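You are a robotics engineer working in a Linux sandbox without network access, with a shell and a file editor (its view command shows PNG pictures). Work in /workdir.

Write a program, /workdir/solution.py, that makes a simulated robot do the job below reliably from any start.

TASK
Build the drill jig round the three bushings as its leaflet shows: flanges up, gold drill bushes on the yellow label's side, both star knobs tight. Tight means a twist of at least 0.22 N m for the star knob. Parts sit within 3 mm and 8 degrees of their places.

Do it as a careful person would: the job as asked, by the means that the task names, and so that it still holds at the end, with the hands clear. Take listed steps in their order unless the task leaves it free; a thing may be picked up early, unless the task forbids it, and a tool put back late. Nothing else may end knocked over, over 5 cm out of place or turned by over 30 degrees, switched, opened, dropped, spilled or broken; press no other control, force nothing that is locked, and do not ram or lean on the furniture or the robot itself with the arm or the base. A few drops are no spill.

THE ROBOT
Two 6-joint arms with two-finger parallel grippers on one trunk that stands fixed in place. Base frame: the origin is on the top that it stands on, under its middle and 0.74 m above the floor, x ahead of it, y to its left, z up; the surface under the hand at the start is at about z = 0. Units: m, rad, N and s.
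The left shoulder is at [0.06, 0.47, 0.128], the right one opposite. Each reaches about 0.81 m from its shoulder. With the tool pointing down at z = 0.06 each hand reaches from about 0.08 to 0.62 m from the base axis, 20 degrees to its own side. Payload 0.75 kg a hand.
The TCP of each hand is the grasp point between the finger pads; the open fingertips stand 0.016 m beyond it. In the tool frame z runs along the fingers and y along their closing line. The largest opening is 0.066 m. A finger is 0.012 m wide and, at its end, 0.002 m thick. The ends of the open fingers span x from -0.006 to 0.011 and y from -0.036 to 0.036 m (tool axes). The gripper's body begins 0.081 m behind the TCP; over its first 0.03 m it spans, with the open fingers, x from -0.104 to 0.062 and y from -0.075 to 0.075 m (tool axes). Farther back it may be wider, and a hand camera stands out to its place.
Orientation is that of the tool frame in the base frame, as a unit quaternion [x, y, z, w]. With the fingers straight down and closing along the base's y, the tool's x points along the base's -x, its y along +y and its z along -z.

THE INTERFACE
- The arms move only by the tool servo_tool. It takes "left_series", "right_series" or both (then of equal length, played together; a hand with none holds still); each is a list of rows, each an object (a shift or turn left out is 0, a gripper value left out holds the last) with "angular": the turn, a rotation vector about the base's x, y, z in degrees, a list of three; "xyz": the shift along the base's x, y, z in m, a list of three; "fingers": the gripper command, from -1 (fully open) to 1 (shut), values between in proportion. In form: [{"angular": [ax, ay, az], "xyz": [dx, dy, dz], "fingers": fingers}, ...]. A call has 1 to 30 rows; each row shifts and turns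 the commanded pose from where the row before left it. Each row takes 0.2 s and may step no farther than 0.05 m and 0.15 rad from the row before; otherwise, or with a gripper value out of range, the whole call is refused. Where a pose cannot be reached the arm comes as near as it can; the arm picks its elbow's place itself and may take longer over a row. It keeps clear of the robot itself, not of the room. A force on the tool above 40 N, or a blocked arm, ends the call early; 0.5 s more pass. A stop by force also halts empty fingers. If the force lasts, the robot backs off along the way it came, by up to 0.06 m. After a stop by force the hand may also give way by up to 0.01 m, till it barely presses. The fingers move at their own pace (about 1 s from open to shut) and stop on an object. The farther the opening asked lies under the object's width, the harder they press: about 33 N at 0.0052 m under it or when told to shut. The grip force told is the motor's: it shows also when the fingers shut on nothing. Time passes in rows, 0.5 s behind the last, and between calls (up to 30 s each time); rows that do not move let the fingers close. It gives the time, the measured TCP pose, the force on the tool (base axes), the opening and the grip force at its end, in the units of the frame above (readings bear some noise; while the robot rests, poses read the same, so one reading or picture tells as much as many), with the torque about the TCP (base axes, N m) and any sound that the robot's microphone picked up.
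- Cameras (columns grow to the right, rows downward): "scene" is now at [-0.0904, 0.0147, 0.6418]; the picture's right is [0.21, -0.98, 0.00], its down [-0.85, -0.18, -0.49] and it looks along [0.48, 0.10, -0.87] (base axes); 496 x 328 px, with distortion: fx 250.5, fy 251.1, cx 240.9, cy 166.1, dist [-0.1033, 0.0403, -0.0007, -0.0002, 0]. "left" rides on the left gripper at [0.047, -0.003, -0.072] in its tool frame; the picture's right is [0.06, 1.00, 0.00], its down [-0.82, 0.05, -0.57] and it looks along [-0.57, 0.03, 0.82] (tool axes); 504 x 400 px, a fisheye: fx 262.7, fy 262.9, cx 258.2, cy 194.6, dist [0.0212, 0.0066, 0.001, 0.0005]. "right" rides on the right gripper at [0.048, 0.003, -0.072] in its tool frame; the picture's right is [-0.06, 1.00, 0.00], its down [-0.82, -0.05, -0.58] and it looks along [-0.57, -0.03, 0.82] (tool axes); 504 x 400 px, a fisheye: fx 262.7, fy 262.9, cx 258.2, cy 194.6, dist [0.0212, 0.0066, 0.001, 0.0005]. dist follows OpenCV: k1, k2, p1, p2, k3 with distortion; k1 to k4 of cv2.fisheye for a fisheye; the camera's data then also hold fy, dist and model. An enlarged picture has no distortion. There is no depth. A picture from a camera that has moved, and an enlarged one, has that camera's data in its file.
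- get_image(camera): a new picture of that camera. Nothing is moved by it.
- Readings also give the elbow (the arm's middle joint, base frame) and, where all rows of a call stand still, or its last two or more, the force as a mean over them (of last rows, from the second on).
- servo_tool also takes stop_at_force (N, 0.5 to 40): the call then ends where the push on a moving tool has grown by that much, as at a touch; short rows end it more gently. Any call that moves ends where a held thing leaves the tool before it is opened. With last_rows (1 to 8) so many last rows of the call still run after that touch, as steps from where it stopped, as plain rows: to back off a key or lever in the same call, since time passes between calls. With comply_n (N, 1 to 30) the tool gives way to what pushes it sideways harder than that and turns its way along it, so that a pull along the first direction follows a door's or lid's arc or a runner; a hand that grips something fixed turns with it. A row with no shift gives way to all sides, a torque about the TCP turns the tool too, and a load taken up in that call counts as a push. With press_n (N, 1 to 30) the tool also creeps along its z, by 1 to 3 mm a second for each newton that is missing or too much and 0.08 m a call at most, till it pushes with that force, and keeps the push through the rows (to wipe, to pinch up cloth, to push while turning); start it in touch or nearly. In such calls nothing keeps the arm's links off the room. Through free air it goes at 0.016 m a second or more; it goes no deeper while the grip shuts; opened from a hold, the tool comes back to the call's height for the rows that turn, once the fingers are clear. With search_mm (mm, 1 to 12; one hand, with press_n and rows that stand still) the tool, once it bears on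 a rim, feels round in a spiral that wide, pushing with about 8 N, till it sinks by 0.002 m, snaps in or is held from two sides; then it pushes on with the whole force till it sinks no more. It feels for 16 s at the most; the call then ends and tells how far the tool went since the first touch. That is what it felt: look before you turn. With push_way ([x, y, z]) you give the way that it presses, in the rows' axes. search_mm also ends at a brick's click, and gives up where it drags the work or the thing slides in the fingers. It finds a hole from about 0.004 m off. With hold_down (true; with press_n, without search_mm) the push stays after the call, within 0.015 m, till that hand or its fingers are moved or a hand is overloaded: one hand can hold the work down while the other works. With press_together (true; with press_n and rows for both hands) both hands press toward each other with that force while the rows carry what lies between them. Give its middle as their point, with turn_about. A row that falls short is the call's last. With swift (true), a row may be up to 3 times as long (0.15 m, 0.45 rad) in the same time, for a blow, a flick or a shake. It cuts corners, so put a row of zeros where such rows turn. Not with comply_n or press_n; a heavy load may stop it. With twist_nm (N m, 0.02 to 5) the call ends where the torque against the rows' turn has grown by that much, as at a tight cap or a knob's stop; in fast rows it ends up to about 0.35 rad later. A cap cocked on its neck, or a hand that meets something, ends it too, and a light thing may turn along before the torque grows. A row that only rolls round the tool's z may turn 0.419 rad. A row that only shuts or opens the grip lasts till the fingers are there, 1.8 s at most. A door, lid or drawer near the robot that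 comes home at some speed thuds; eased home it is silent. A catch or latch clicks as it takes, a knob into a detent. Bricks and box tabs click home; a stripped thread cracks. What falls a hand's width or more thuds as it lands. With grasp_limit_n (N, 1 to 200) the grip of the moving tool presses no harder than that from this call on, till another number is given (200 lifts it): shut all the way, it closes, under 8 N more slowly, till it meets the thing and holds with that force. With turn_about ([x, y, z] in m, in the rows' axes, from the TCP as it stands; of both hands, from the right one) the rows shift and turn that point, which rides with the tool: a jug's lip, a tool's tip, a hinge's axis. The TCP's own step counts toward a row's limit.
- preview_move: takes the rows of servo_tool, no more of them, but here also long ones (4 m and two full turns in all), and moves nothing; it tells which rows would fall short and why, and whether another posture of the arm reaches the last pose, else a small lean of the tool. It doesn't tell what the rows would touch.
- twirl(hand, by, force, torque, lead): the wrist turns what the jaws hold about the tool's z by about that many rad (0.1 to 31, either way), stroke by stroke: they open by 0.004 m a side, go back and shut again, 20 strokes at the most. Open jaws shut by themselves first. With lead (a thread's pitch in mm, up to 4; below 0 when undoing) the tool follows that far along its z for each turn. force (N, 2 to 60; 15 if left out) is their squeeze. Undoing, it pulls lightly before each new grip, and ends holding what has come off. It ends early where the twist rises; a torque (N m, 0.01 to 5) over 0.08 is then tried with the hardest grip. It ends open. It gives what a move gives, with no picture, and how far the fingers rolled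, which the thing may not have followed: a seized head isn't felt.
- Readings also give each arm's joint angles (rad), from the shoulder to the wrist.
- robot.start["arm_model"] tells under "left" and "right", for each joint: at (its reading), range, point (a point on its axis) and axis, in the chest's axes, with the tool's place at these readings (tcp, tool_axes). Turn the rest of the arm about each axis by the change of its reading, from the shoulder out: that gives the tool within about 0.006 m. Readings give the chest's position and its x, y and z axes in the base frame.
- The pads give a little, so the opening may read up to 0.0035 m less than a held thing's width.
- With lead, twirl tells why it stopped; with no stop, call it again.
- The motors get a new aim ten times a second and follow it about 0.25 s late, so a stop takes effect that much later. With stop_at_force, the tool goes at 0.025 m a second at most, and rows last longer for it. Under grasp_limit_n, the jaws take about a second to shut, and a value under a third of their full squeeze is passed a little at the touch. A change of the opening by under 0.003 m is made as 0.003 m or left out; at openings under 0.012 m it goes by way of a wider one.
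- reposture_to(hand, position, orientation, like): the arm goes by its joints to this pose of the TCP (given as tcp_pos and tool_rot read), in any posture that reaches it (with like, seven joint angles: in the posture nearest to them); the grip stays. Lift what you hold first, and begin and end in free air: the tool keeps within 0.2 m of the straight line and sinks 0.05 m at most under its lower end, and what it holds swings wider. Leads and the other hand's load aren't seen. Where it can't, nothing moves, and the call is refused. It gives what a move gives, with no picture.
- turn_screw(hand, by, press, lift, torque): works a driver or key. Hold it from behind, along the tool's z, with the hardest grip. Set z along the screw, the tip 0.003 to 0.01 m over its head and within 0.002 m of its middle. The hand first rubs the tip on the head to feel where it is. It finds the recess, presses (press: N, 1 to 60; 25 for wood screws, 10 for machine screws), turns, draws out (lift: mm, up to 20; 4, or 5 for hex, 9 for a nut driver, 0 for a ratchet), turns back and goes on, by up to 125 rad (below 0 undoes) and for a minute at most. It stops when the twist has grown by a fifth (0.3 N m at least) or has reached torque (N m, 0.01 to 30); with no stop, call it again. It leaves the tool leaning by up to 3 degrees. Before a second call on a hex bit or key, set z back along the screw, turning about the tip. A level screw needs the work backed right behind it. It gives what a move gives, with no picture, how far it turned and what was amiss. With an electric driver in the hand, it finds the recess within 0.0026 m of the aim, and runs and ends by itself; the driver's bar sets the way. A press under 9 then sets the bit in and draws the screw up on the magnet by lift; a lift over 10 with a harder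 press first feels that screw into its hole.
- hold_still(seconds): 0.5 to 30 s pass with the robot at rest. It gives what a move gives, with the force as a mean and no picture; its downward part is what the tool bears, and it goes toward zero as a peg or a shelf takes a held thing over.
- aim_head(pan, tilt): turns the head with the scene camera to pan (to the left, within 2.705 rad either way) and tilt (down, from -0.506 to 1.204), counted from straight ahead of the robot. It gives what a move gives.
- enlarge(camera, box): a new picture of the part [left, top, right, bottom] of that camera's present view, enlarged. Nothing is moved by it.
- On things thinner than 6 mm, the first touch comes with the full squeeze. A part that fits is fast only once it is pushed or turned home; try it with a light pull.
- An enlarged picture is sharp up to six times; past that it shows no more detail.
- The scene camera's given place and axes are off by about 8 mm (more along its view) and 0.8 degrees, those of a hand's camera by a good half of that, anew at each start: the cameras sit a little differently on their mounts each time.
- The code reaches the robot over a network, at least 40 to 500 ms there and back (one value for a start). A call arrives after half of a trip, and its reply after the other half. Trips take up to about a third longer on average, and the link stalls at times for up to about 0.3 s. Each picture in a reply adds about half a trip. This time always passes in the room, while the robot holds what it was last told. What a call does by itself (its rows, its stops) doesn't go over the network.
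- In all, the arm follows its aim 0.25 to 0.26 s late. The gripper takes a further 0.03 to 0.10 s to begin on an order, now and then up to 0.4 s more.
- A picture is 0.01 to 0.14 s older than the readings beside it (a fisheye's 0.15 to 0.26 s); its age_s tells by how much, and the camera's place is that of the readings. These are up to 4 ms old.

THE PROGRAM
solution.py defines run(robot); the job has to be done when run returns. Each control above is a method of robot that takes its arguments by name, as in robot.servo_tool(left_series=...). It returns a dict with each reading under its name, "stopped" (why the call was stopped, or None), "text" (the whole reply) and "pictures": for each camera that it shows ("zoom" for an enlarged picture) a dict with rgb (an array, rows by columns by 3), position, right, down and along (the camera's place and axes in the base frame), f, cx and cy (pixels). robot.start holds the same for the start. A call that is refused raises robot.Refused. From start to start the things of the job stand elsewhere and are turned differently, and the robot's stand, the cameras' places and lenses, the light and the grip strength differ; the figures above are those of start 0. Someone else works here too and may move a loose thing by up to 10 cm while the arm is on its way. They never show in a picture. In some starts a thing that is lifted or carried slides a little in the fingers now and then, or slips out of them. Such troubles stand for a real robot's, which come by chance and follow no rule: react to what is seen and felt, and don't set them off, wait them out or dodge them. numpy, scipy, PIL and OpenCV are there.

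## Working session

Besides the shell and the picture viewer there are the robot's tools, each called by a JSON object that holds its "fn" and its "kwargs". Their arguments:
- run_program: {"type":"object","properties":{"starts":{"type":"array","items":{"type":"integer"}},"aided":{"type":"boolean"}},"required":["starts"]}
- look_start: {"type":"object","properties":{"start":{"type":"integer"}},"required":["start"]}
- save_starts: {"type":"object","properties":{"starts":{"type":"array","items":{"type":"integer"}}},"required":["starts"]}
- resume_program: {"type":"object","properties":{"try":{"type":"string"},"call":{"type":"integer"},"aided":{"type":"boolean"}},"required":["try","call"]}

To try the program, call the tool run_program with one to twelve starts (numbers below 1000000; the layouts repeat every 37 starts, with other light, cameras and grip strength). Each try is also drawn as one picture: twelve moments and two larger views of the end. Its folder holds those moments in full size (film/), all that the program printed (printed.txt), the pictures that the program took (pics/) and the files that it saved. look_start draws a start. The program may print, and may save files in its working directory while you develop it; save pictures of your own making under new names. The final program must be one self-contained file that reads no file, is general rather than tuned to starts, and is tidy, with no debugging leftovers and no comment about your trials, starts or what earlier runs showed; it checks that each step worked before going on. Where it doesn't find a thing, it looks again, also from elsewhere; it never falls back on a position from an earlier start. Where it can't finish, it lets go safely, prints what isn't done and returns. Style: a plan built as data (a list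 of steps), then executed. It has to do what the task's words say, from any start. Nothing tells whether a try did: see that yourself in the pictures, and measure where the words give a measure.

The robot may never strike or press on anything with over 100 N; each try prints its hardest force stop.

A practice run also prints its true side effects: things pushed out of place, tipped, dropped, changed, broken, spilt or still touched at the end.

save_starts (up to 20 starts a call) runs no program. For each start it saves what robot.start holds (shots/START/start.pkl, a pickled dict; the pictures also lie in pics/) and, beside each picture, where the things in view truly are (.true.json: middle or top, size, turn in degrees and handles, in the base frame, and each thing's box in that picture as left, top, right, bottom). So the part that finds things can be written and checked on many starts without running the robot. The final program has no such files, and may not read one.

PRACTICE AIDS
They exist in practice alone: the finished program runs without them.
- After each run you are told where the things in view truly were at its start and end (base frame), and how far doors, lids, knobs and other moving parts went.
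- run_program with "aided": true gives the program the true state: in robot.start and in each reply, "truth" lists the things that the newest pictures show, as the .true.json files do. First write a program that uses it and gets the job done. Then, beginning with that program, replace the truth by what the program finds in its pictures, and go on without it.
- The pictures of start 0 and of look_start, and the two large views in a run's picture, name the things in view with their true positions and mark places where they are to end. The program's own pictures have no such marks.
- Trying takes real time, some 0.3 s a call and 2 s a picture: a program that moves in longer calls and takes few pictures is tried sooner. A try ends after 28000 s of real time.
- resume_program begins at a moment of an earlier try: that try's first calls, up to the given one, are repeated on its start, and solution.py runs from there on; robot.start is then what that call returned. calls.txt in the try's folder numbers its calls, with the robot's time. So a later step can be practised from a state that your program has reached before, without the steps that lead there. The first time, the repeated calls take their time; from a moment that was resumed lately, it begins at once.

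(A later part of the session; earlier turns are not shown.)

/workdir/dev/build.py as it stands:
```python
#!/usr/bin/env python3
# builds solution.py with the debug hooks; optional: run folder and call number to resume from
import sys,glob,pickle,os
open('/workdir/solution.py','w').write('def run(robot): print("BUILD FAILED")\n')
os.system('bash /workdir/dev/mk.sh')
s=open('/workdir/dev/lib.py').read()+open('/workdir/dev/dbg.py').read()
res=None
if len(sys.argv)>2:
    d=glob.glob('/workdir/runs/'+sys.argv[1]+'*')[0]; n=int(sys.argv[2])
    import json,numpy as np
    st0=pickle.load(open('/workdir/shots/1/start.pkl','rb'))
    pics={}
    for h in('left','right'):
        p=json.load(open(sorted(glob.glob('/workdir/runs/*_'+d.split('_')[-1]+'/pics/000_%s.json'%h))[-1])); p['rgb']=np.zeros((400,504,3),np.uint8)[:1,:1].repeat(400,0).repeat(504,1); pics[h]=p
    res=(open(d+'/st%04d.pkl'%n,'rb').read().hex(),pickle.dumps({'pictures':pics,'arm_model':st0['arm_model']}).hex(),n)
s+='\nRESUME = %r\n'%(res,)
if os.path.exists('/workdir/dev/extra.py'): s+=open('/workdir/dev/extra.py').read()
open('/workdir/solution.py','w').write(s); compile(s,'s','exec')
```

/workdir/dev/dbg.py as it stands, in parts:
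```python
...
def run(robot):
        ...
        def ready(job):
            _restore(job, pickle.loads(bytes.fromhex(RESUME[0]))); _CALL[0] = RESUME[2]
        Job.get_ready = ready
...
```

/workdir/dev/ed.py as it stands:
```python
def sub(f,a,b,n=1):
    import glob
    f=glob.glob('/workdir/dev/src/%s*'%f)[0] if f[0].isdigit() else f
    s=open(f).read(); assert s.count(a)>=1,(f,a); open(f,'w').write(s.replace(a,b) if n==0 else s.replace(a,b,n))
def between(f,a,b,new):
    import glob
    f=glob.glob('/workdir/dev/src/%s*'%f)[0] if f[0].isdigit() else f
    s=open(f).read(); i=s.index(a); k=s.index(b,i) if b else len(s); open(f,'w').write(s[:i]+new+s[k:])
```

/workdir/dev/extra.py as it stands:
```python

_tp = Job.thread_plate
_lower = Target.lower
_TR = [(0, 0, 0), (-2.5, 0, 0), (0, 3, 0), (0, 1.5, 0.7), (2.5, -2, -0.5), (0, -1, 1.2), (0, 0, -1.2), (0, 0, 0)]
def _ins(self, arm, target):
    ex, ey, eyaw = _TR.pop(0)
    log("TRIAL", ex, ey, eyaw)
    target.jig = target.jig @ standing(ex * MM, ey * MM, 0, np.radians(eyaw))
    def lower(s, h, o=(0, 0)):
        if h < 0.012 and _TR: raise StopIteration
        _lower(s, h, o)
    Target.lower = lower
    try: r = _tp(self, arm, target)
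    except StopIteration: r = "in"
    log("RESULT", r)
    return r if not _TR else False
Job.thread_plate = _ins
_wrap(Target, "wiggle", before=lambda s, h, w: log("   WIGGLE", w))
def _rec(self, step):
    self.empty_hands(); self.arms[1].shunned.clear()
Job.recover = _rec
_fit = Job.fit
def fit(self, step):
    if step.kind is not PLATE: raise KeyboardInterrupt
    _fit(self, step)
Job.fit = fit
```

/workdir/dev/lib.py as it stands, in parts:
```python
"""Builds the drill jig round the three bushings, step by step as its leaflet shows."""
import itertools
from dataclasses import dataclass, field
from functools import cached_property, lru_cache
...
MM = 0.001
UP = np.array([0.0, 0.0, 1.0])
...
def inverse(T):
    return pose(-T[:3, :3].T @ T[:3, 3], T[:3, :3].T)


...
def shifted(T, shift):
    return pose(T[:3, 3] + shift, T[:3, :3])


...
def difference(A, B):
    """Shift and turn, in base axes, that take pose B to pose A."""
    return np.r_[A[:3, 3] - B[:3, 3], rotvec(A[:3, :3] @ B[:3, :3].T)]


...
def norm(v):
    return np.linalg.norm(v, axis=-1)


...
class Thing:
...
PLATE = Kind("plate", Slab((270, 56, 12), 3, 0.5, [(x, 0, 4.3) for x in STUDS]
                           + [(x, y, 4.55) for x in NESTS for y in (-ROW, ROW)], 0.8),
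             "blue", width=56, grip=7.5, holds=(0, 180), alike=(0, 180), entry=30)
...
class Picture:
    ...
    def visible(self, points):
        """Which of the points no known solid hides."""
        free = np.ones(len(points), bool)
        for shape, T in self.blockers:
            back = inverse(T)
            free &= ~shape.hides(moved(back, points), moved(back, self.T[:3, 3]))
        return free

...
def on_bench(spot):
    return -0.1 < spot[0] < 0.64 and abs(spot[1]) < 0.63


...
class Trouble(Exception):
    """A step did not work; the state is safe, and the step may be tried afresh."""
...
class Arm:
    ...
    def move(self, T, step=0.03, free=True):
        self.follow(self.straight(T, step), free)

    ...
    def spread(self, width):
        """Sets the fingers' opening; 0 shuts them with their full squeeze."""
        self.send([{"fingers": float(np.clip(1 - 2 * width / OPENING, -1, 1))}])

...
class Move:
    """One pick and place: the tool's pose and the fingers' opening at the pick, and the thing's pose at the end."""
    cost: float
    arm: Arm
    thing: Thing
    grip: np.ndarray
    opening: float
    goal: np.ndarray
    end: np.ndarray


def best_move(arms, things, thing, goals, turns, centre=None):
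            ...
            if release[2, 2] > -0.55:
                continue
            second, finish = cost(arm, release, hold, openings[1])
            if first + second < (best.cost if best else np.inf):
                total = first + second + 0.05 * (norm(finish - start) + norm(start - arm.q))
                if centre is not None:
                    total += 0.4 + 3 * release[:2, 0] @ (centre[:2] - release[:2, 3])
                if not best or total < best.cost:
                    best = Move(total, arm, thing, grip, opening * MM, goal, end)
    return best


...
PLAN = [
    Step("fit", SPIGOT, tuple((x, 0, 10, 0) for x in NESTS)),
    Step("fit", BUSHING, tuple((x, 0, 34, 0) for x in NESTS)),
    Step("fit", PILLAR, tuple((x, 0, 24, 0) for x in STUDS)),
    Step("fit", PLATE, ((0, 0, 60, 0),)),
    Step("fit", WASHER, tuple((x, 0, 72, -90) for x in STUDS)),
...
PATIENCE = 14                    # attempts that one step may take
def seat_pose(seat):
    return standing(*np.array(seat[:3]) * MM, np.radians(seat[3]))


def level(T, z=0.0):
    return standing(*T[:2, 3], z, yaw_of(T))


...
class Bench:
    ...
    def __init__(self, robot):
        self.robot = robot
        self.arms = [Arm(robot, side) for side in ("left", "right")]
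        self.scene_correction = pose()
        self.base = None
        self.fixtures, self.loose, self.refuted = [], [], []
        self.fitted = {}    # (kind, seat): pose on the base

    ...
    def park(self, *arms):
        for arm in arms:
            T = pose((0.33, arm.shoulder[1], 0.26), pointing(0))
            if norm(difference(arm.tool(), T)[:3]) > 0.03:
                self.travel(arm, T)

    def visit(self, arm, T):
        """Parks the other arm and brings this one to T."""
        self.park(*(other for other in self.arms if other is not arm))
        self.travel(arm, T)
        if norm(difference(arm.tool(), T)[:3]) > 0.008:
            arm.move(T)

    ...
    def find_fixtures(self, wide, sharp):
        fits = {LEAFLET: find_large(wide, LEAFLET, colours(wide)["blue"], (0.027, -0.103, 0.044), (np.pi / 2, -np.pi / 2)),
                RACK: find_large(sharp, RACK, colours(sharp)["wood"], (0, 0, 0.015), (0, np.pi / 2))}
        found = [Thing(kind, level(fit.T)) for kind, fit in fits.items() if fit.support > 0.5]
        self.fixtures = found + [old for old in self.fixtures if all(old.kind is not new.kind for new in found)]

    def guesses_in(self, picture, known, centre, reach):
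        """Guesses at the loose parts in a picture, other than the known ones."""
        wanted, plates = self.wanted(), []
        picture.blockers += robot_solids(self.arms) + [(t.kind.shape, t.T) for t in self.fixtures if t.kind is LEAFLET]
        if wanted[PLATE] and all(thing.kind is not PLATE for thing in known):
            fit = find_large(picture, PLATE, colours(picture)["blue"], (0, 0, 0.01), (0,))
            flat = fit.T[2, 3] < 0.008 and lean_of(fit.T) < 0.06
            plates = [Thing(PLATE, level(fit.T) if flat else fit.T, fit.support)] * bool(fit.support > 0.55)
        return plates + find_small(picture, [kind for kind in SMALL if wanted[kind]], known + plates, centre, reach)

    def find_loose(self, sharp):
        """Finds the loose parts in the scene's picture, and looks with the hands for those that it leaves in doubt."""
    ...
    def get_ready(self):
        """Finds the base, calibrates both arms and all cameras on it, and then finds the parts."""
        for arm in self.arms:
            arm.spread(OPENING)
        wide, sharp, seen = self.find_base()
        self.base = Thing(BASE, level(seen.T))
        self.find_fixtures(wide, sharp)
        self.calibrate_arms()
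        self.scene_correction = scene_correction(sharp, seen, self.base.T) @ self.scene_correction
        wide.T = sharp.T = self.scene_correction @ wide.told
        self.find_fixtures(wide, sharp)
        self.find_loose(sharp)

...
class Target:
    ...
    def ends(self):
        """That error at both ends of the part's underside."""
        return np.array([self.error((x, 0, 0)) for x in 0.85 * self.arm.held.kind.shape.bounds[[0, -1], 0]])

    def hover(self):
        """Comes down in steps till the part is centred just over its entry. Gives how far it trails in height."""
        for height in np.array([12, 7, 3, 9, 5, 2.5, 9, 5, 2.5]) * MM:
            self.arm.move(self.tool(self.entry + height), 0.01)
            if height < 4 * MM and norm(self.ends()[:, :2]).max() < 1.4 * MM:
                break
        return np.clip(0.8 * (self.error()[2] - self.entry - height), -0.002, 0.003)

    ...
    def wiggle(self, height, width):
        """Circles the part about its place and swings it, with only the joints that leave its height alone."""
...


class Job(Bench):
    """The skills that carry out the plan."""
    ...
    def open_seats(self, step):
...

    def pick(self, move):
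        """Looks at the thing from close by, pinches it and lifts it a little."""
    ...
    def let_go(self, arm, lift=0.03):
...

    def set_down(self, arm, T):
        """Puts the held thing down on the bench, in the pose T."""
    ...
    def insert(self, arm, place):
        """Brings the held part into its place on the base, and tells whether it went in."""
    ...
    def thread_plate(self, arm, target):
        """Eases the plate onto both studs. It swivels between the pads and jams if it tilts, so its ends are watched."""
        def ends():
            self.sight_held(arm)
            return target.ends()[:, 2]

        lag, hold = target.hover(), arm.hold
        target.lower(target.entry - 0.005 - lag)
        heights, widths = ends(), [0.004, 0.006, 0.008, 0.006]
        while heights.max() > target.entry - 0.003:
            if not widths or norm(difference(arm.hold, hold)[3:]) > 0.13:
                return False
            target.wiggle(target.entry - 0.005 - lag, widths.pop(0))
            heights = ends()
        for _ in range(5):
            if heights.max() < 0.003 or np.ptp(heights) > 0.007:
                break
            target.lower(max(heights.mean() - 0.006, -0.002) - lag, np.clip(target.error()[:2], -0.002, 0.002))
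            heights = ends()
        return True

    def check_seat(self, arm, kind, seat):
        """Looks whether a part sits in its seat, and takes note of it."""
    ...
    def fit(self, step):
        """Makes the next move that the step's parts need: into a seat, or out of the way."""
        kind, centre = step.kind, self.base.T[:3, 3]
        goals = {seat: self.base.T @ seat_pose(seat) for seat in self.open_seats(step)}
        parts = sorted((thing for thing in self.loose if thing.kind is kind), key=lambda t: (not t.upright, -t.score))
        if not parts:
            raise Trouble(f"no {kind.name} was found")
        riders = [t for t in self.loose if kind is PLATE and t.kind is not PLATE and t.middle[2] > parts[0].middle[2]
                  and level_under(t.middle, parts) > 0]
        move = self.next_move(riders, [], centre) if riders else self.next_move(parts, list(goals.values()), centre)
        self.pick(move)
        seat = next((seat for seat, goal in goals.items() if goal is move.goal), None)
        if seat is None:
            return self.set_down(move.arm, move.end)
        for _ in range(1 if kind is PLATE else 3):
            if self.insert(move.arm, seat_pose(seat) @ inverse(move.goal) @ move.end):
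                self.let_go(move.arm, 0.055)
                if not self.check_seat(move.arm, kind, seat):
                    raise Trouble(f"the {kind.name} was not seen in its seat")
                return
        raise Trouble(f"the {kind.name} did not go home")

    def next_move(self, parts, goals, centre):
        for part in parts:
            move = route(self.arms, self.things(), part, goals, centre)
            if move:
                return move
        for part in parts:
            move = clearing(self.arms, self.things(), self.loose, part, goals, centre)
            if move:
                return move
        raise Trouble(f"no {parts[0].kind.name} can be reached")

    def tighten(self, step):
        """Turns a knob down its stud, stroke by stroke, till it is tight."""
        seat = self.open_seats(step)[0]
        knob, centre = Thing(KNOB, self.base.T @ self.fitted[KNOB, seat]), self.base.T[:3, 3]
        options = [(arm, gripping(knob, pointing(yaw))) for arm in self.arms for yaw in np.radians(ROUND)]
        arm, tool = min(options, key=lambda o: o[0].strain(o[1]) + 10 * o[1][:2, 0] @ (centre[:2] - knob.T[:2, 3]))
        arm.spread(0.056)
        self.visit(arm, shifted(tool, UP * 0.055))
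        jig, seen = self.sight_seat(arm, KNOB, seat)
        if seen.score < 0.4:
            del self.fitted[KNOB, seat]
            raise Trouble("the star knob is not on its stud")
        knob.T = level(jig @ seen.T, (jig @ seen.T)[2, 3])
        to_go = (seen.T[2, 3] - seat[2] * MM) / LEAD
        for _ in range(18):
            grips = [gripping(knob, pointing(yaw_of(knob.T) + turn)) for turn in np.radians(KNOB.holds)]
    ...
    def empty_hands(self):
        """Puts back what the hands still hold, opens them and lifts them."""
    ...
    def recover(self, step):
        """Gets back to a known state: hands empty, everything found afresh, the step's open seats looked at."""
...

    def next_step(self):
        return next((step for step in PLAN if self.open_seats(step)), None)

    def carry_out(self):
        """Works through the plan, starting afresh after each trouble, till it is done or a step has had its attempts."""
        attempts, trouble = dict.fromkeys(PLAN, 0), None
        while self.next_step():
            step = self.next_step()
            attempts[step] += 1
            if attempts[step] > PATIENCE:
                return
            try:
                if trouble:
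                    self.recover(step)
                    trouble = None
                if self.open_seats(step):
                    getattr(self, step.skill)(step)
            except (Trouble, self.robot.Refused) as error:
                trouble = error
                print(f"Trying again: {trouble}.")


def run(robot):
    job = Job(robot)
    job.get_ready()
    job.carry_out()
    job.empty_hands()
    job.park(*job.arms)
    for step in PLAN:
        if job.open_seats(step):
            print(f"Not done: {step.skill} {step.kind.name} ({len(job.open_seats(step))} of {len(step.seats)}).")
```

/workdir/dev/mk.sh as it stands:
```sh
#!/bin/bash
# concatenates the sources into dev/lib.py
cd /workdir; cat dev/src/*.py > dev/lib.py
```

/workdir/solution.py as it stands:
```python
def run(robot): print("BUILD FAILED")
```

View /workdir/start0/pics/000_scene.png

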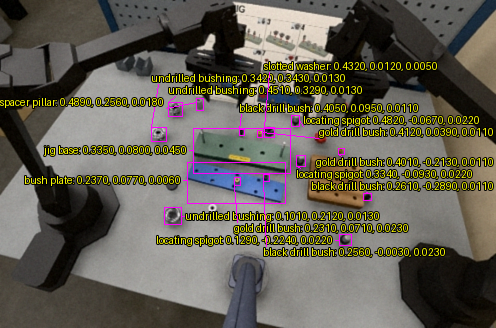

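```bash
cd /workdir/dev; mv extra.py extra_plate2.py; cat > /tmp/e.py <<'EOF'
from ed import *
between('60', "        lag, hold = target.hover(), arm.hold\n", "        for _ in range(5):\n            if heights.max() < 0.003", '''        lag, hold = target.hover(), arm.hold
        shallow = target.entry - 0.005 - lag
        target.lower(shallow)
        for width in (0.004, 0.006, 0.008, 0.005, 0.007, 0.009, None):
            heights = ends()
            if np.ptp(heights) < 0.004 and heights.max() > target.entry - 0.003:
                target.lower(shallow - 0.003)
                heights = ends()
            if heights.max() < target.entry - 0.003:
                break
            if not width or norm(difference(arm.hold, hold)[3:]) > 0.13:
                return False
            target.wiggle(shallow, width if np.ptp(heights) < 0.005 else 0.65 * width)
''')
sub('60', """            plates = [Thing(PLATE, level(fit.T) if flat else fit.T, fit.support)] * bool(fit.support > 0.55)
""", """            if fit.support > 0.55 and on_bench(fit.T[:3, 3]) and picture.visible(fit.T[None, :3, 3])[0]:
                plates = [Thing(PLATE, level(fit.T) if flat else fit.T, fit.support)]
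""")
between('60', "        self.pick(move)\n        seat = next(", "    def next_move", '''        move.arm.shunned += [move.grip, move.release]
        self.pick(move)
        seat = next((seat for seat, goal in goals.items() if goal is move.goal), None)
        if seat is None:
            self.set_down(move.arm, move.end)
        else:
            place = seat_pose(seat) @ inverse(move.goal) @ move.end
            if not any(self.insert(move.arm, place) for _ in range(1 if kind is PLATE else 3)):
                raise Trouble(f"the {kind.name} did not go home")
            self.let_go(move.arm, 0.055)
            if not self.check_seat(move.arm, kind, seat):
                raise Trouble(f"the {kind.name} was not seen in its seat")
        if seat is None or (kind, seat) in self.fitted:
            del move.arm.shunned[-2:]

''')
sub('60', """        raise Trouble(f"no {parts[0].kind.name} can be reached")""", """        self.refuted += parts
        raise Trouble(f"no {parts[0].kind.name} can be reached")""")
sub('50', """    goal: np.ndarray
    end: np.ndarray
""", """    goal: np.ndarray
    end: np.ndarray
    release: np.ndarray
""")
sub('50', "opening * MM, goal, end)", "opening * MM, goal, end, release)")
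sub('50', '''"""One pick and place: the tool's pose and the fingers' opening at the pick, and the thing's pose at the end."""''', '''"""One pick and place: the tool's pose and opening at the pick; the thing's and the tool's poses at the end."""''')
sub('60', """        arm.spread(0.056)
        self.visit(arm, shifted(tool, UP * 0.055))""", """        arm.shunned.append(tool)
        arm.spread(0.056)
        self.visit(arm, shifted(tool, UP * 0.055))""")
sub('60', """        self.find_fixtures(wide, sharp)
        self.find_loose(sharp)

    def survey""", """        self.calibrated = True
        self.find_fixtures(wide, sharp)
        self.find_loose(sharp)

    def survey""")
sub('60', "        self.base = None\n", "        self.base, self.calibrated = None, False\n")
between('60', "    def next_step(self):", None, '''    def next_step(self):
        return next((step for step in PLAN if self.open_seats(step)), None)

    def carry_out(self):
        """Works through the plan, starting afresh after each trouble, till it is done or a step has had its attempts."""
        attempts, troubled = dict.fromkeys(PLAN, 0), False
        while (step := self.next_step()) and attempts[step] < PATIENCE:
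            attempts[step] += 1
            try:
                if not self.calibrated:
                    self.get_ready()
                elif troubled:
                    self.recover(step)
                troubled = False
                if self.open_seats(step):
                    getattr(self, step.skill)(step)
            except (Trouble, self.robot.Refused) as trouble:
                troubled = True
                print(f"Trying again: {trouble}.")

    def finish(self):
        """Leaves the hands empty and clear of the work, and tells what is not done."""
        for _ in range(3):
            with contextlib.suppress(Trouble, self.robot.Refused):
                self.empty_hands()
                self.park(*self.arms)
                break
        for step in PLAN:
            if self.open_seats(step):
                print(f"Not done: {step.skill} {step.kind.name} ({len(self.open_seats(step))} of {len(step.seats)}).")


def run(robot):
    job = Job(robot)
    job.carry_out()
    job.finish()
''')
sub('10', "import itertools\n", "import contextlib\nimport itertools\n")
sub('/workdir/dev/dbg.py', "_CALL[0] = RESUME[2]", "_CALL[0] = RESUME[2]; job.calibrated = True")
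EOF
python3 /tmp/e.py && python3 build.py && python3 -V && tail -3 ../solution.py | cut -c1-200
```

```text
Traceback (most recent call last):
  File "/tmp/e.py", line 1, in <module>
    from ed import *
ModuleNotFoundError: No module named 'ed'
```

{"fn": "run_program", "kwargs": {"starts": [0,4,6,8]}}

```text
start 0: the program ran to its end; ended at 123 s after 108 calls; force stops 0; side effects: none; picture: runs/029_start0/film.png
truly, at the start (base frame, m): jig base middle [0.335, 0.08, 0.045], turned -90.0 degrees; locating spigot middle [0.482, -0.067, 0.022], turned -71.0 degrees; undrilled bushing middle [0.101, 0.212, 0.013], turned -152.0 degrees; gold drill bush middle [0.401, -0.213, 0.011], turned -147.0 degrees; black drill bush middle [0.405, 0.095, 0.011], turned 27.0 degrees; locating spigot middle [0.129, -0.224, 0.022], turned 64.0 degrees; undrilled bushing middle [0.451, 0.329, 0.013], turned 155.0 degrees; gold drill bush middle [0.231, 0.071, 0.023], turned -71.0 degrees; black drill bush middle [0.261, -0.289, 0.011], turned -100.0 degrees; locating spigot middle [0.334, -0.093, 0.022], turned -45.0 degrees; undrilled bushing middle [0.342, 0.343, 0.013], turned -154.0 degrees; gold drill bush middle [0.412, 0.039, 0.011], turned 133.0 degrees; black drill bush middle [0.256, -0.003, 0.023], turned 153.0 degrees; bush plate middle [0.237, 0.077, 0.006], turned -93.0 degrees; spacer pillar middle [0.489, 0.256, 0.018], turned 70.0 degrees; slotted washer middle [0.432, 0.012, 0.005], turned 34.0 degrees
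truly, at the end (base frame, m): jig base middle [0.335, 0.08, 0.045], turned -90.0 degrees; locating spigot middle [0.482, -0.067, 0.022], turned -71.0 degrees; undrilled bushing middle [0.101, 0.212, 0.013], turned -152.0 degrees; gold drill bush middle [0.401, -0.213, 0.011], turned -147.0 degrees; black drill bush middle [0.405, 0.095, 0.011], turned 27.0 degrees; locating spigot middle [0.129, -0.224, 0.022], turned 64.0 degrees; undrilled bushing middle [0.451, 0.329, 0.013], turned 155.0 degrees; gold drill bush middle [0.231, 0.071, 0.023], turned -71.0 degrees; black drill bush middle [0.261, -0.289, 0.011], turned -100.0 degrees; locating spigot middle [0.334, -0.093, 0.022], turned -45.0 degrees; undrilled bushing middle [0.342, 0.343, 0.013], turned -154.0 degrees; gold drill bush middle [0.412, 0.039, 0.011], turned 133.0 degrees; black drill bush middle [0.256, -0.003, 0.023], turned 153.0 degrees; bush plate middle [0.237, 0.077, 0.006], turned -93.0 degrees; spacer pillar middle [0.489, 0.256, 0.018], turned 70.0 degrees; slotted washer middle [0.432, 0.012, 0.005], turned 34.0 degrees
Trying again: the left arm did not arrive.
Trying again: the right arm did not arrive.
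Trying again: the plate is not where it was.
Trying again: the plate is not where it was.
Trying again: the plate is not where it was.
Trying again: the plate is not where it was.
Trying again: the plate is not where it was.
Trying again: the plate is not where it was.
Trying again: the plate is not where it was.
Trying again: the plate is not where it was.
Trying again: the plate is not where it was.
Trying again: the plate is not where it was.
Trying again: the plate is not where it was.
Trying again: the plate is not where it was.
Not done: fit plate (1 of 1).
Not done: fit washer (2 of 2).
Not done: fit star knob (2 of 2).
Not done: tighten star knob (2 of 2).
Not done: fit gold drill bush (3 of 3).
Not done: fit black drill bush (3 of 3).
fitted 8 tight 0 real 67 s

start 4: the program ran to its end; ended at 408 s after 291 calls; force stops 0; side effects: none; picture: runs/029_start4/film.png
truly, at the start (base frame, m): jig base middle [0.392, -0.011, 0.045], turned -76.0 degrees; locating spigot middle [0.453, -0.198, 0.022], turned 57.0 degrees; undrilled bushing middle [0.263, 0.224, 0.013], turned -107.0 degrees; gold drill bush middle [0.496, -0.279, 0.011], turned 77.0 degrees; black drill bush middle [0.293, -0.408, 0.011], turned 170.0 degrees; locating spigot middle [0.093, -0.226, 0.022], turned -14.0 degrees; undrilled bushing middle [0.17, 0.298, 0.013], turned 170.0 degrees; gold drill bush middle [0.41, -0.308, 0.011], turned -93.0 degrees; black drill bush middle [0.288, -0.181, 0.011], turned 1.0 degrees; locating spigot middle [0.365, -0.484, 0.022], turned -14.0 degrees; undrilled bushing middle [0.247, 0.339, 0.013], turned 164.0 degrees; gold drill bush middle [0.478, -0.314, 0.011], turned 150.0 degrees; black drill bush middle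 [0.226, -0.075, 0.023], turned -8.0 degrees; bush plate middle [0.236, -0.057, 0.006], turned -90.0 degrees; spacer pillar middle [0.33, 0.237, 0.018], turned -21.0 degrees; slotted washer middle [0.369, 0.304, 0.005], turned -45.0 degrees
truly, at the end (base frame, m): jig base middle [0.392, -0.011, 0.045], turned -76.0 degrees; locating spigot middle [0.453, -0.198, 0.022], turned 57.0 degrees; undrilled bushing middle [0.263, 0.224, 0.013], turned -107.0 degrees; black drill bush middle [0.293, -0.408, 0.011], turned 170.0 degrees; locating spigot middle [0.093, -0.226, 0.022], turned -14.0 degrees; undrilled bushing middle [0.17, 0.298, 0.013], turned 170.0 degrees; gold drill bush middle [0.41, -0.308, 0.011], turned -93.0 degrees; black drill bush middle [0.288, -0.181, 0.011], turned 1.0 degrees; locating spigot middle [0.365, -0.484, 0.022], turned -14.0 degrees; undrilled bushing middle [0.247, 0.339, 0.013], turned 164.0 degrees; gold drill bush middle [0.478, -0.314, 0.011], turned 150.0 degrees; black drill bush middle [0.22, -0.045, 0.023], turned -3.0 degrees; bush plate middle [0.228, -0.027, 0.006], turned -85.0 degrees; spacer pillar middle [0.33, 0.237, 0.018], turned -21.0 degrees; slotted washer middle [0.369, 0.304, 0.005], turned -45.0 degrees; spacer pillar middle [0.436, 0.215, 0.018], turned -14.0 degrees
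Trying again: the left arm did not arrive.
Trying again: the right arm did not arrive.
Trying again: the jig is not where it was.
Trying again: the jig is not where it was.
Trying again: the jig is not where it was.
Trying again: the jig is not where it was.
Trying again: the jig is not where it was.
Trying again: the jig is not where it was.
Trying again: the jig is not where it was.
Trying again: the jig is not where it was.
Trying again: the jig is not where it was.
Trying again: the jig is not where it was.
Trying again: the jig is not where it was.
Trying again: the jig is not where it was.
Not done: fit plate (1 of 1).
Not done: fit washer (2 of 2).
Not done: fit star knob (2 of 2).
Not done: tighten star knob (2 of 2).
Not done: fit gold drill bush (3 of 3).
Not done: fit black drill bush (3 of 3).
fitted 8 tight 0 real 319 s

start 6: the program ran to its end; ended at 160 s after 108 calls; force stops 0; side effects: none; picture: runs/029_start6/film.png
truly, at the start (base frame, m): jig base middle [0.335, 0.08, 0.045], turned -90.0 degrees; locating spigot middle [0.155, -0.12, 0.022], turned 7.0 degrees; undrilled bushing middle [0.485, 0.143, 0.013], turned 162.0 degrees; gold drill bush middle [0.254, -0.312, 0.011], turned 10.0 degrees; black drill bush middle [0.107, 0.147, 0.007], turned -70.0 degrees; locating spigot middle [0.416, 0.059, 0.022], turned 6.0 degrees; undrilled bushing middle [0.452, 0.302, 0.013], turned 34.0 degrees; gold drill bush middle [0.335, -0.086, 0.011], turned -79.0 degrees; black drill bush middle [0.211, -0.124, 0.011], turned 36.0 degrees; locating spigot middle [0.479, -0.132, 0.022], turned 177.0 degrees; undrilled bushing middle [0.236, 0.341, 0.013], turned 11.0 degrees; gold drill bush middle [0.181, -0.027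, 0.007], turned 0.0 degrees; black drill bush middle [0.393, -0.215, 0.011], turned 81.0 degrees; bush plate middle [0.197, 0.127, 0.006], turned -90.0 degrees; spacer pillar middle [0.49, -0.022, 0.018], turned -105.0 degrees; slotted washer middle [0.12, 0.249, 0.005], turned -6.0 degrees
truly, at the end (base frame, m): jig base middle [0.335, 0.08, 0.045], turned -90.0 degrees; locating spigot middle [0.155, -0.12, 0.022], turned 7.0 degrees; undrilled bushing middle [0.485, 0.143, 0.013], turned 162.0 degrees; gold drill bush middle [0.254, -0.312, 0.011], turned 10.0 degrees; black drill bush middle [0.107, 0.147, 0.007], turned -70.0 degrees; locating spigot middle [0.416, 0.059, 0.022], turned 6.0 degrees; undrilled bushing middle [0.452, 0.302, 0.013], turned 34.0 degrees; gold drill bush middle [0.335, -0.086, 0.011], turned -79.0 degrees; black drill bush middle [0.211, -0.124, 0.011], turned 36.0 degrees; locating spigot middle [0.479, -0.132, 0.022], turned 177.0 degrees; undrilled bushing middle [0.236, 0.341, 0.013], turned 11.0 degrees; gold drill bush middle [0.181, -0.027, 0.007], turned 0.0 degrees; black drill bush middle [0.393, -0.215, 0.011], turned 81.0 degrees; bush plate middle [0.197, 0.127, 0.006], turned -90.0 degrees; spacer pillar middle [0.49, -0.022, 0.018], turned -105.0 degrees; slotted washer middle [0.12, 0.249, 0.005], turned -6.0 degrees
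Trying again: the left arm did not arrive.
Trying again: the right arm did not arrive.
Trying again: the plate is not where it was.
Trying again: the plate is not where it was.
Trying again: the plate is not where it was.
Trying again: the plate is not where it was.
Trying again: the plate is not where it was.
Trying again: the plate is not where it was.
Trying again: the plate is not where it was.
Trying again: the plate is not where it was.
Trying again: the plate is not where it was.
Trying again: the plate is not where it was.
Trying again: the plate is not where it was.
Trying again: the plate is not where it was.
Not done: fit plate (1 of 1).
Not done: fit washer (2 of 2).
Not done: fit star knob (2 of 2).
Not done: tighten star knob (2 of 2).
Not done: fit gold drill bush (3 of 3).
Not done: fit black drill bush (3 of 3).
fitted 8 tight 0 real 77 s

start 8: the program ran to its end; ended at 126 s after 110 calls; force stops 0; side effects: none; picture: runs/029_start8/film.png
truly, at the start (base frame, m): jig base middle [0.285, 0.03, 0.045], turned -90.0 degrees; locating spigot middle [0.073, -0.341, 0.022], turned 88.0 degrees; undrilled bushing middle [0.241, 0.483, 0.013], turned 167.0 degrees; gold drill bush middle [0.094, -0.159, 0.011], turned -58.0 degrees; black drill bush middle [0.101, 0.081, 0.007], turned 120.0 degrees; locating spigot middle [0.357, 0.045, 0.022], turned 100.0 degrees; undrilled bushing middle [0.376, 0.363, 0.013], turned 33.0 degrees; gold drill bush middle [0.237, -0.381, 0.011], turned -70.0 degrees; black drill bush middle [0.367, -0.335, 0.011], turned 160.0 degrees; locating spigot middle [0.368, -0.154, 0.022], turned 157.0 degrees; undrilled bushing middle [-0.001, 0.301, 0.013], turned -13.0 degrees; gold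 drill bush middle [0.421, -0.059, 0.011], turned -32.0 degrees; black drill bush middle [0.132, -0.269, 0.011], turned 36.0 degrees; bush plate middle [0.152, 0.026, 0.006], turned -103.0 degrees; spacer pillar middle [0.046, 0.184, 0.018], turned 60.0 degrees; slotted washer middle [0.392, 0.264, 0.005], turned -7.0 degrees
truly, at the end (base frame, m): jig base middle [0.285, 0.03, 0.045], turned -90.0 degrees; locating spigot middle [0.073, -0.341, 0.022], turned 88.0 degrees; undrilled bushing middle [0.241, 0.483, 0.013], turned 167.0 degrees; gold drill bush middle [0.094, -0.159, 0.011], turned -58.0 degrees; black drill bush middle [0.101, 0.081, 0.007], turned 120.0 degrees; locating spigot middle [0.357, 0.045, 0.022], turned 100.0 degrees; undrilled bushing middle [0.376, 0.363, 0.013], turned 33.0 degrees; gold drill bush middle [0.237, -0.381, 0.011], turned -70.0 degrees; black drill bush middle [0.367, -0.335, 0.011], turned 160.0 degrees; locating spigot middle [0.368, -0.154, 0.022], turned 157.0 degrees; undrilled bushing middle [-0.001, 0.301, 0.013], turned -13.0 degrees; gold drill bush middle [0.421, -0.059, 0.011], turned -32.0 degrees; black drill bush middle [0.132, -0.269, 0.011], turned 36.0 degrees; bush plate middle [0.152, 0.026, 0.006], turned -103.0 degrees; spacer pillar middle [0.046, 0.184, 0.018], turned 60.0 degrees; slotted washer middle [0.392, 0.264, 0.005], turned -7.0 degrees
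Trying again: the left arm did not arrive.
Trying again: the right arm did not arrive.
Trying again: the plate is not where it was.
Trying again: the plate is not where it was.
Trying again: the plate is not where it was.
Trying again: the plate is not where it was.
Trying again: the plate is not where it was.
Trying again: the plate is not where it was.
Trying again: the plate is not where it was.
Trying again: the plate is not where it was.
Trying again: the plate is not where it was.
Trying again: the plate is not where it was.
Trying again: the plate is not where it was.
Trying again: the plate is not where it was.
Not done: fit plate (1 of 1).
Not done: fit washer (2 of 2).
Not done: fit star knob (2 of 2).
Not done: tighten star knob (2 of 2).
Not done: fit gold drill bush (3 of 3).
Not done: fit black drill bush (3 of 3).
fitted 8 tight 0 real 66 s
```

```bash
cd /workdir/dev; PYTHONPATH=. python3 /tmp/e.py && python3 build.py && python3 -V && tail -2 ../solution.py | cut -c1-100; rm -rf ../runs/029_*/pics; df -h /workdir | tail -1
```

```text
Python 3.13.15

RESUME = None
/dev/vda        252G  2.2G   79G   3% /
```

{"fn": "run_program", "kwargs": {"starts": [0,4,6,8]}}

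```text
start 0: the program ran to its end; ended at 1345 s after 700 calls; force stops 0; side effects: none; picture: runs/030_start0/film.png
truly, at the start (base frame, m): jig base middle [0.335, 0.08, 0.045], turned -90.0 degrees; locating spigot middle [0.482, -0.067, 0.022], turned -71.0 degrees; undrilled bushing middle [0.101, 0.212, 0.013], turned -152.0 degrees; gold drill bush middle [0.401, -0.213, 0.011], turned -147.0 degrees; black drill bush middle [0.405, 0.095, 0.011], turned 27.0 degrees; locating spigot middle [0.129, -0.224, 0.022], turned 64.0 degrees; undrilled bushing middle [0.451, 0.329, 0.013], turned 155.0 degrees; gold drill bush middle [0.231, 0.071, 0.023], turned -71.0 degrees; black drill bush middle [0.261, -0.289, 0.011], turned -100.0 degrees; locating spigot middle [0.334, -0.093, 0.022], turned -45.0 degrees; undrilled bushing middle [0.342, 0.343, 0.013], turned -154.0 degrees; gold drill bush middle [0.412, 0.039, 0.011], turned 133.0 degrees; black drill bush middle [0.256, -0.003, 0.023], turned 153.0 degrees; bush plate middle [0.237, 0.077, 0.006], turned -93.0 degrees; spacer pillar middle [0.489, 0.256, 0.018], turned 70.0 degrees; slotted washer middle [0.432, 0.012, 0.005], turned 34.0 degrees
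truly, at the end (base frame, m): jig base middle [0.335, 0.08, 0.045], turned -90.0 degrees; locating spigot middle [0.335, 0.08, 0.032], turned -52.0 degrees; undrilled bushing middle [0.335, 0.142, 0.047], turned -115.0 degrees; gold drill bush middle [0.401, -0.213, 0.011], turned -147.0 degrees; black drill bush middle [0.405, 0.095, 0.011], turned 27.0 degrees; locating spigot middle [0.335, 0.142, 0.032], turned -104.0 degrees; undrilled bushing middle [0.334, 0.017, 0.037], turned -160.0 degrees; gold drill bush middle [0.231, 0.071, 0.023], turned -71.0 degrees; black drill bush middle [0.261, -0.289, 0.011], turned -100.0 degrees; locating spigot middle [0.382, -0.081, 0.012], turned -81.0 degrees; undrilled bushing middle [0.335, 0.08, 0.047], turned -154.0 degrees; gold drill bush middle [0.412, 0.039, 0.011], turned 133.0 degrees; black drill bush middle [0.256, -0.003, 0.023], turned 153.0 degrees; bush plate middle [0.237, 0.077, 0.006], turned -93.0 degrees; spacer pillar middle [0.489, 0.256, 0.018], turned 70.0 degrees; slotted washer middle [0.432, 0.012, 0.005], turned 34.0 degrees
Trying again: the fingers missed the spigot.
Trying again: the spigot is not where it was.
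Trying again: the bushing was not seen in its seat.
Trying again: the bushing was not seen in its seat.
Trying again: the bushing was not seen in its seat.
Trying again: the bushing is not where it was.
Trying again: the bushing is not where it was.
Trying again: the bushing was not seen in its seat.
Trying again: the bushing was not seen in its seat.
Trying again: the bushing was not seen in its seat.
Trying again: the bushing was not seen in its seat.
Trying again: the bushing is not where it was.
Trying again: the bushing did not go home.
Trying again: the bushing was not seen in its seat.
Not done: fit bushing (1 of 3).
Not done: fit pillar (2 of 2).
Not done: fit plate (1 of 1).
Not done: fit washer (2 of 2).
Not done: fit star knob (2 of 2).
Not done: tighten star knob (2 of 2).
Not done: fit gold drill bush (3 of 3).
Not done: fit black drill bush (3 of 3).
fitted 5 tight 0 real 1361 s

start 4: the program ran to its end; ended at 1293 s after 734 calls; force stops 0; side effects: none; picture: runs/030_start4/film.png
truly, at the start (base frame, m): jig base middle [0.392, -0.011, 0.045], turned -76.0 degrees; locating spigot middle [0.453, -0.198, 0.022], turned 57.0 degrees; undrilled bushing middle [0.263, 0.224, 0.013], turned -107.0 degrees; gold drill bush middle [0.496, -0.279, 0.011], turned 77.0 degrees; black drill bush middle [0.293, -0.408, 0.011], turned 170.0 degrees; locating spigot middle [0.093, -0.226, 0.022], turned -14.0 degrees; undrilled bushing middle [0.17, 0.298, 0.013], turned 170.0 degrees; gold drill bush middle [0.41, -0.308, 0.011], turned -93.0 degrees; black drill bush middle [0.288, -0.181, 0.011], turned 1.0 degrees; locating spigot middle [0.365, -0.484, 0.022], turned -14.0 degrees; undrilled bushing middle [0.247, 0.339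, 0.013], turned 164.0 degrees; gold drill bush middle [0.478, -0.314, 0.011], turned 150.0 degrees; black drill bush middle [0.226, -0.075, 0.023], turned -8.0 degrees; bush plate middle [0.236, -0.057, 0.006], turned -90.0 degrees; spacer pillar middle [0.33, 0.237, 0.018], turned -21.0 degrees; slotted washer middle [0.369, 0.304, 0.005], turned -45.0 degrees
truly, at the end (base frame, m): jig base middle [0.392, -0.011, 0.045], turned -76.0 degrees; locating spigot middle [0.392, -0.011, 0.032], turned 70.0 degrees; gold drill bush middle [0.359, 0.045, 0.072], turned 32.0 degrees; black drill bush middle [0.41, -0.006, 0.072], turned -105.0 degrees; locating spigot middle [0.406, -0.071, 0.032], turned 29.0 degrees; undrilled bushing middle [0.377, 0.05, 0.047], turned -177.0 degrees; gold drill bush middle [0.374, -0.015, 0.072], turned -79.0 degrees; black drill bush middle [0.394, 0.054, 0.072], turned 61.0 degrees; locating spigot middle [0.377, 0.05, 0.032], turned 48.0 degrees; undrilled bushing middle [0.406, -0.071, 0.047], turned 102.0 degrees; gold drill bush middle [0.39, -0.075, 0.072], turned 166.0 degrees; black drill bush middle [0.424, -0.066, 0.072], turned 50.0 degrees; bush plate middle [0.392, -0.011, 0.066], turned -76.0 degrees; spacer pillar middle [0.364, 0.1, 0.042], turned -37.0 degrees; slotted washer middle [0.42, -0.123, 0.077], turned -84.0 degrees; spacer pillar middle [0.42, -0.123, 0.042], turned -76.0 degrees
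Trying again: the spigot is not where it was.
Trying again: the right arm was stopped in row 5 (right hand): the held thing left the tool; the commanded pose is now the measured one.
fitted 19 tight 2 real 1307 s

start 6: the program ran to its end; ended at 1660 s after 779 calls; force stops 0; side effects: none; picture: runs/030_start6/film.png
truly, at the start (base frame, m): jig base middle [0.335, 0.08, 0.045], turned -90.0 degrees; locating spigot middle [0.155, -0.12, 0.022], turned 7.0 degrees; undrilled bushing middle [0.485, 0.143, 0.013], turned 162.0 degrees; gold drill bush middle [0.254, -0.312, 0.011], turned 10.0 degrees; black drill bush middle [0.107, 0.147, 0.007], turned -70.0 degrees; locating spigot middle [0.416, 0.059, 0.022], turned 6.0 degrees; undrilled bushing middle [0.452, 0.302, 0.013], turned 34.0 degrees; gold drill bush middle [0.335, -0.086, 0.011], turned -79.0 degrees; black drill bush middle [0.211, -0.124, 0.011], turned 36.0 degrees; locating spigot middle [0.479, -0.132, 0.022], turned 177.0 degrees; undrilled bushing middle [0.236, 0.341, 0.013], turned 11.0 degrees; gold drill bush middle [0.181, -0.027, 0.007], turned 0.0 degrees; black drill bush middle [0.393, -0.215, 0.011], turned 81.0 degrees; bush plate middle [0.197, 0.127, 0.006], turned -90.0 degrees; spacer pillar middle [0.49, -0.022, 0.018], turned -105.0 degrees; slotted washer middle [0.12, 0.249, 0.005], turned -6.0 degrees
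truly, at the end (base frame, m): jig base middle [0.335, 0.08, 0.045], turned -90.0 degrees; gold drill bush middle [0.317, 0.079, 0.072], turned -102.0 degrees; black drill bush middle [0.353, 0.08, 0.072], turned -46.0 degrees; gold drill bush middle [0.317, 0.018, 0.072], turned -79.0 degrees; black drill bush middle [0.353, 0.141, 0.072], turned 37.0 degrees; gold drill bush middle [0.317, 0.142, 0.072], turned -12.0 degrees; black drill bush middle [0.353, 0.018, 0.072], turned 144.0 degrees; bush plate middle [0.335, 0.08, 0.066], turned -90.0 degrees; spacer pillar middle [0.335, -0.035, 0.042], turned -106.0 degrees; slotted washer middle [0.335, 0.195, 0.077], turned -89.0 degrees; slotted washer middle [0.335, -0.036, 0.077], turned -91.0 degrees; star knob middle [0.335, 0.195, 0.094], turned -89.0 degrees; star knob middle [0.335, -0.035, 0.094], turned 151.0 degrees; bush block middle [0.295, -0.2, 0.011], turned -90.0 degrees; vee block middle [0.63, 0.52, 0.023], turned -80.0 degrees; vee block middle [0.645, 0.605, 0.023], turned -97.0 degrees
Trying again: the fingers missed the pillar.
Trying again: the gold drill bush is not where it was.
fitted 19 tight 2 real 1574 s

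start 8: the program ran to its end; ended at 2010 s after 661 calls; force stops 0; side effects: none; picture: runs/030_start8/film.png
truly, at the start (base frame, m): jig base middle [0.285, 0.03, 0.045], turned -90.0 degrees; locating spigot middle [0.073, -0.341, 0.022], turned 88.0 degrees; undrilled bushing middle [0.241, 0.483, 0.013], turned 167.0 degrees; gold drill bush middle [0.094, -0.159, 0.011], turned -58.0 degrees; black drill bush middle [0.101, 0.081, 0.007], turned 120.0 degrees; locating spigot middle [0.357, 0.045, 0.022], turned 100.0 degrees; undrilled bushing middle [0.376, 0.363, 0.013], turned 33.0 degrees; gold drill bush middle [0.237, -0.381, 0.011], turned -70.0 degrees; black drill bush middle [0.367, -0.335, 0.011], turned 160.0 degrees; locating spigot middle [0.368, -0.154, 0.022], turned 157.0 degrees; undrilled bushing middle [-0.001, 0.301, 0.013], turned -13.0 degrees; gold drill bush middle [0.421, -0.059, 0.011], turned -32.0 degrees; black drill bush middle [0.132, -0.269, 0.011], turned 36.0 degrees; bush plate middle [0.152, 0.026, 0.006], turned -103.0 degrees; spacer pillar middle [0.046, 0.184, 0.018], turned 60.0 degrees; slotted washer middle [0.392, 0.264, 0.005], turned -7.0 degrees
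truly, at the end (base frame, m): jig base middle [0.285, 0.03, 0.045], turned -90.0 degrees; locating spigot middle [0.285, -0.032, 0.032], turned 150.0 degrees; undrilled bushing middle [0.241, 0.483, 0.013], turned 167.0 degrees; gold drill bush middle [0.094, -0.159, 0.011], turned -58.0 degrees; black drill bush middle [0.101, 0.081, 0.007], turned 120.0 degrees; locating spigot middle [0.285, 0.092, 0.032], turned 85.0 degrees; undrilled bushing middle [0.376, 0.363, 0.013], turned 33.0 degrees; gold drill bush middle [0.237, -0.381, 0.011], turned -70.0 degrees; black drill bush middle [0.367, -0.335, 0.011], turned 160.0 degrees; locating spigot middle [0.428, -0.17, 0.012], turned 13.0 degrees; undrilled bushing middle [-0.001, 0.301, 0.013], turned -13.0 degrees; gold drill bush middle [0.421, -0.059, 0.011], turned -32.0 degrees; black drill bush middle [0.132, -0.269, 0.011], turned 36.0 degrees; bush plate middle [0.152, 0.026, 0.006], turned -103.0 degrees; spacer pillar middle [0.046, 0.184, 0.018], turned 60.0 degrees; slotted washer middle [0.392, 0.264, 0.005], turned -7.0 degrees
Trying again: the spigot is not where it was.
Trying again: the spigot is not where it was.
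Trying again: the spigot is not where it was.
Trying again: the spigot is not where it was.
Trying again: the spigot is not where it was.
Trying again: the spigot is not where it was.
Trying again: the spigot is not where it was.
Trying again: the spigot is not where it was.
Trying again: the spigot is not where it was.
Trying again: the spigot is not where it was.
Trying again: no spigot was found.
Trying again: no spigot was found.
Not done: fit spigot (1 of 3).
Not done: fit bushing (3 of 3).
Not done: fit pillar (2 of 2).
Not done: fit plate (1 of 1).
Not done: fit washer (2 of 2).
Not done: fit star knob (2 of 2).
Not done: tighten star knob (2 of 2).
Not done: fit gold drill bush (3 of 3).
Not done: fit black drill bush (3 of 3).
fitted 2 tight 0 real 1673 s
```

```bash
cd /workdir; grep -E "PICK|TROUBLE|STOP|SEAT|INSERT|LOOSE|SETDOWN|spread 0" runs/030_start0/log.txt | grep -v "it sank and bears" | cut -c1-210 | head -60
```

```text
[40] LOOSE 19 of 19 plate [231.  78.   6.] 0 0.98; washe [186. 250.   4.] 0 0.79; washe [427.  11.   4.] 0 0.79; bushi [ 96. 214.  13.] 0 0.73; star  [ 427. -150.   13.] 0 0.75; gold  [226.  72.  23.] 0 0.81; p
[40] PICK t=82 right spigot at [ 122. -225.   22.] pitch 0 lean 0.25 yaw -90 -> [330.  18.  10.] cost 0.95 open 32
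[48]       spread 0.0 -> 14.0 33.2
[59]  INSERT True [62.  0. 10.] at [61.68  1.07 10.74] tilt [ 0.18 -0.02] yaw 105.1 F [-0.  2.  9.]
[64]   SEAT spigot 0.84 [-0.44  0.05 -0.24] -0.1
[64] PICK t=140 right spigot at [329. -94.  22.] pitch 0 lean 0.50 yaw -150 -> [328.  81.  10.] cost 2.00 open 32
[74]       spread 0.0 -> 0.0 25.2
[74] TROUBLE the fingers missed the spigot
[121] LOOSE 18 of 18 plate [231.  78.   6.] 0 0.98; washe [427.  11.   5.] 0 0.78; washe [186. 250.   5.] 0 0.78; star  [ 580. -214.   13.] 0 0.75; star  [ 427. -150.   13.] 0 0.73; gold  [225.  72.  23.] 0 0.8
[121] PICK t=324 right spigot at [476. -68.  22.] pitch 0 lean -0.50 yaw 15 -> [328.  81.  10.] cost 2.24 open 32
[132]       spread 0.0 -> 14.0 33.0
[143]  INSERT True [ 0.  0. 10.] at [-0.26  0.39 12.19] tilt [ 0.08 -0.24] yaw -74.8 F [-2.  0.  8.]
[148]   SEAT spigot 0.91 [ 1.49 -0.5   2.21] 0.0
[148] PICK t=368 right spigot at [373. -83.  12.] pitch 90 lean 0.75 yaw -159 -> [120. -40.   0.] cost 7.89 open 32
[153] TROUBLE the spigot is not where it was
[167] LOOSE 17 of 17 plate [231.  78.   6.] 0 0.98; washe [186. 250.   5.] 0 0.78; washe [427.  11.   5.] 0 0.78; star  [ 427. -150.   13.] 0 0.75; bushi [ 96. 214.  13.] 0 0.71; gold  [225.  72.  23.] 0 0.83; 
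[170]   SEAT spigot 0.07 [ 0.88 -3.86  0.11] -0.0
[170] PICK t=424 left spigot at [320.  18.  46.] pitch 0 lean 0.00 yaw -165 -> [334. 144.  10.] cost 1.93 open 32
[178]       spread 0.0 -> 14.0 33.1
[189]  INSERT True [-62.   0.  10.] at [-61.17   0.71  11.55] tilt [0.04 0.11] yaw 15.0 F [-1.  0. 14.]
[194]   SEAT spigot 0.78 [0.08 0.32 0.  ] 0.1
[194] PICK t=458 left bushing at [ 96. 214.  13.] pitch 0 lean 0.00 yaw 60 -> [330. 143.  34.] cost 0.33 open 60
[201]       spread 0.0 -> 42.6 32.8
[212]  INSERT True [-62.   0.  34.] at [-61.18   0.1   35.48] tilt [-0.   -0.41] yaw 0.0 F [-1.  0. 12.]
[217]   SEAT bushing 0.84 [-0.03  0.19  0.8 ] 0.0
[217] PICK t=492 left bushing at [337. 343.  13.] pitch 0 lean 0.00 yaw -180 -> [330.  19.  34.] cost 0.42 open 60
[224]       spread 0.0 -> 42.9 32.9
[235]  INSERT True [62.  0. 34.] at [61.48  0.03 32.86] tilt [-0.28  0.51] yaw 165.0 F [ 1. -2.  1.]
[240]   SEAT bushing 0.23 [ 3.43 -1.33 -1.94] 0.0
[240] TROUBLE the bushing was not seen in its seat
[254] LOOSE 15 of 15 plate [231.  78.   6.] 0 0.98; washe [427.  11.   4.] 0 0.79; washe [186. 250.   5.] 0 0.77; star  [ 427. -150.   13.] 0 0.74; bushi [330.  19.  37.] 0 0.72; gold  [225.  72.  23.] 0 0.83; 
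[257]   SEAT bushing 0.05 [ 2.55 -2.04  0.54] 0.0
[260]   SEAT bushing 0.30 [-1.93 -0.1  -0.9 ] 0.0
[260] PICK t=569 left bushing at [330.  19.  37.] pitch 0 lean 0.00 yaw 45 -> [330.  17.  34.] cost 0.42 open 60
[267]       spread 0.0 -> 42.6 32.4
[278]  INSERT True [62.  0. 34.] at [61.66  1.26 31.2 ] tilt [-0.15  0.06] yaw -120.1 F [ 1. -1.  1.]
[283]   SEAT bushing 0.24 [-0.79  3.11 -1.74] 0.0
[283] TROUBLE the bushing was not seen in its seat
[298] LOOSE 15 of 15 plate [231.  78.   6.] 0 0.98; washe [186. 250.   5.] 0 0.79; washe [427.  11.   5.] 0 0.78; bushi [332.  19.  37.] 0 0.73; star  [ 427. -150.   13.] 0 0.74; gold  [225.  72.  23.] 0 0.82; 
[301]   SEAT bushing 0.08 [ 3.81 -1.92  1.19] 0.0
[304]   SEAT bushing 0.32 [-3.55  1.57 -1.21] -0.0
[304] PICK t=641 left bushing at [332.  19.  37.] pitch 0 lean 0.00 yaw -135 -> [331.  18.  34.] cost 0.43 open 60
[312]       spread 0.0 -> 42.9 32.3
[323]  INSERT True [62.  0. 34.] at [62.27  0.78 31.72] tilt [ 0.12 -0.14] yaw 135.0 F [ 0. -1.  1.]
[328]   SEAT bushing 0.29 [ 4.29 -0.3  -1.98] 0.0
[328] TROUBLE the bushing was not seen in its seat
[342] LOOSE 15 of 15 plate [231.  78.   6.] 0 0.98; washe [427.  11.   4.] 0 0.79; washe [186. 250.   5.] 0 0.78; star  [ 427. -150.   13.] 0 0.74; gold  [225.  72.  23.] 0 0.82; pilla [132. 116.  18.] 0 0.71; 
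[345]   SEAT bushing 0.04 [-2.26 -1.87 -0.63] 0.0
[348]   SEAT bushing 0.28 [-1.87  1.56 -0.33] -0.0
[348] PICK t=714 left bushing at [344.  19.  42.] pitch 69 lean -0.72 yaw 1 -> [440. 160.   0.] cost 3.84 open 53
[352] TROUBLE the bushing is not where it was
[366] LOOSE 15 of 15 plate [231.  78.   6.] 0 0.98; washe [427.  11.   4.] 0 0.79; washe [186. 250.   5.] 0 0.78; star  [ 427. -150.   13.] 0 0.74; gold  [225.  72.  23.] 0 0.83; pilla [132. 116.  18.] 0 0.71; 
[369]   SEAT bushing 0.07 [ 4.29 -1.55  1.25] -0.0
[372]   SEAT bushing 0.35 [-1.75  1.87 -1.46] -0.0
[372] PICK t=764 left bushing at [330.  20.  37.] pitch 0 lean 0.00 yaw 75 -> [330.  80.  34.] cost 0.47 open 60
[379]       spread 0.0 -> 43.2 32.3
[390]  INSERT True [ 0.  0. 34.] at [ 0.14 -0.31 35.1 ] tilt [-0.06 -0.09] yaw -15.1 F [ 0.  1. 13.]
[395]   SEAT bushing 0.89 [-0.24  0.01  1.07] 0.0
[395] PICK t=799 left bushing at [337. 145.  37.] pitch 0 lean 0.25 yaw -165 -> [331.  19.  34.] cost 3.72 open 53
[399] TROUBLE the bushing is not where it was
```

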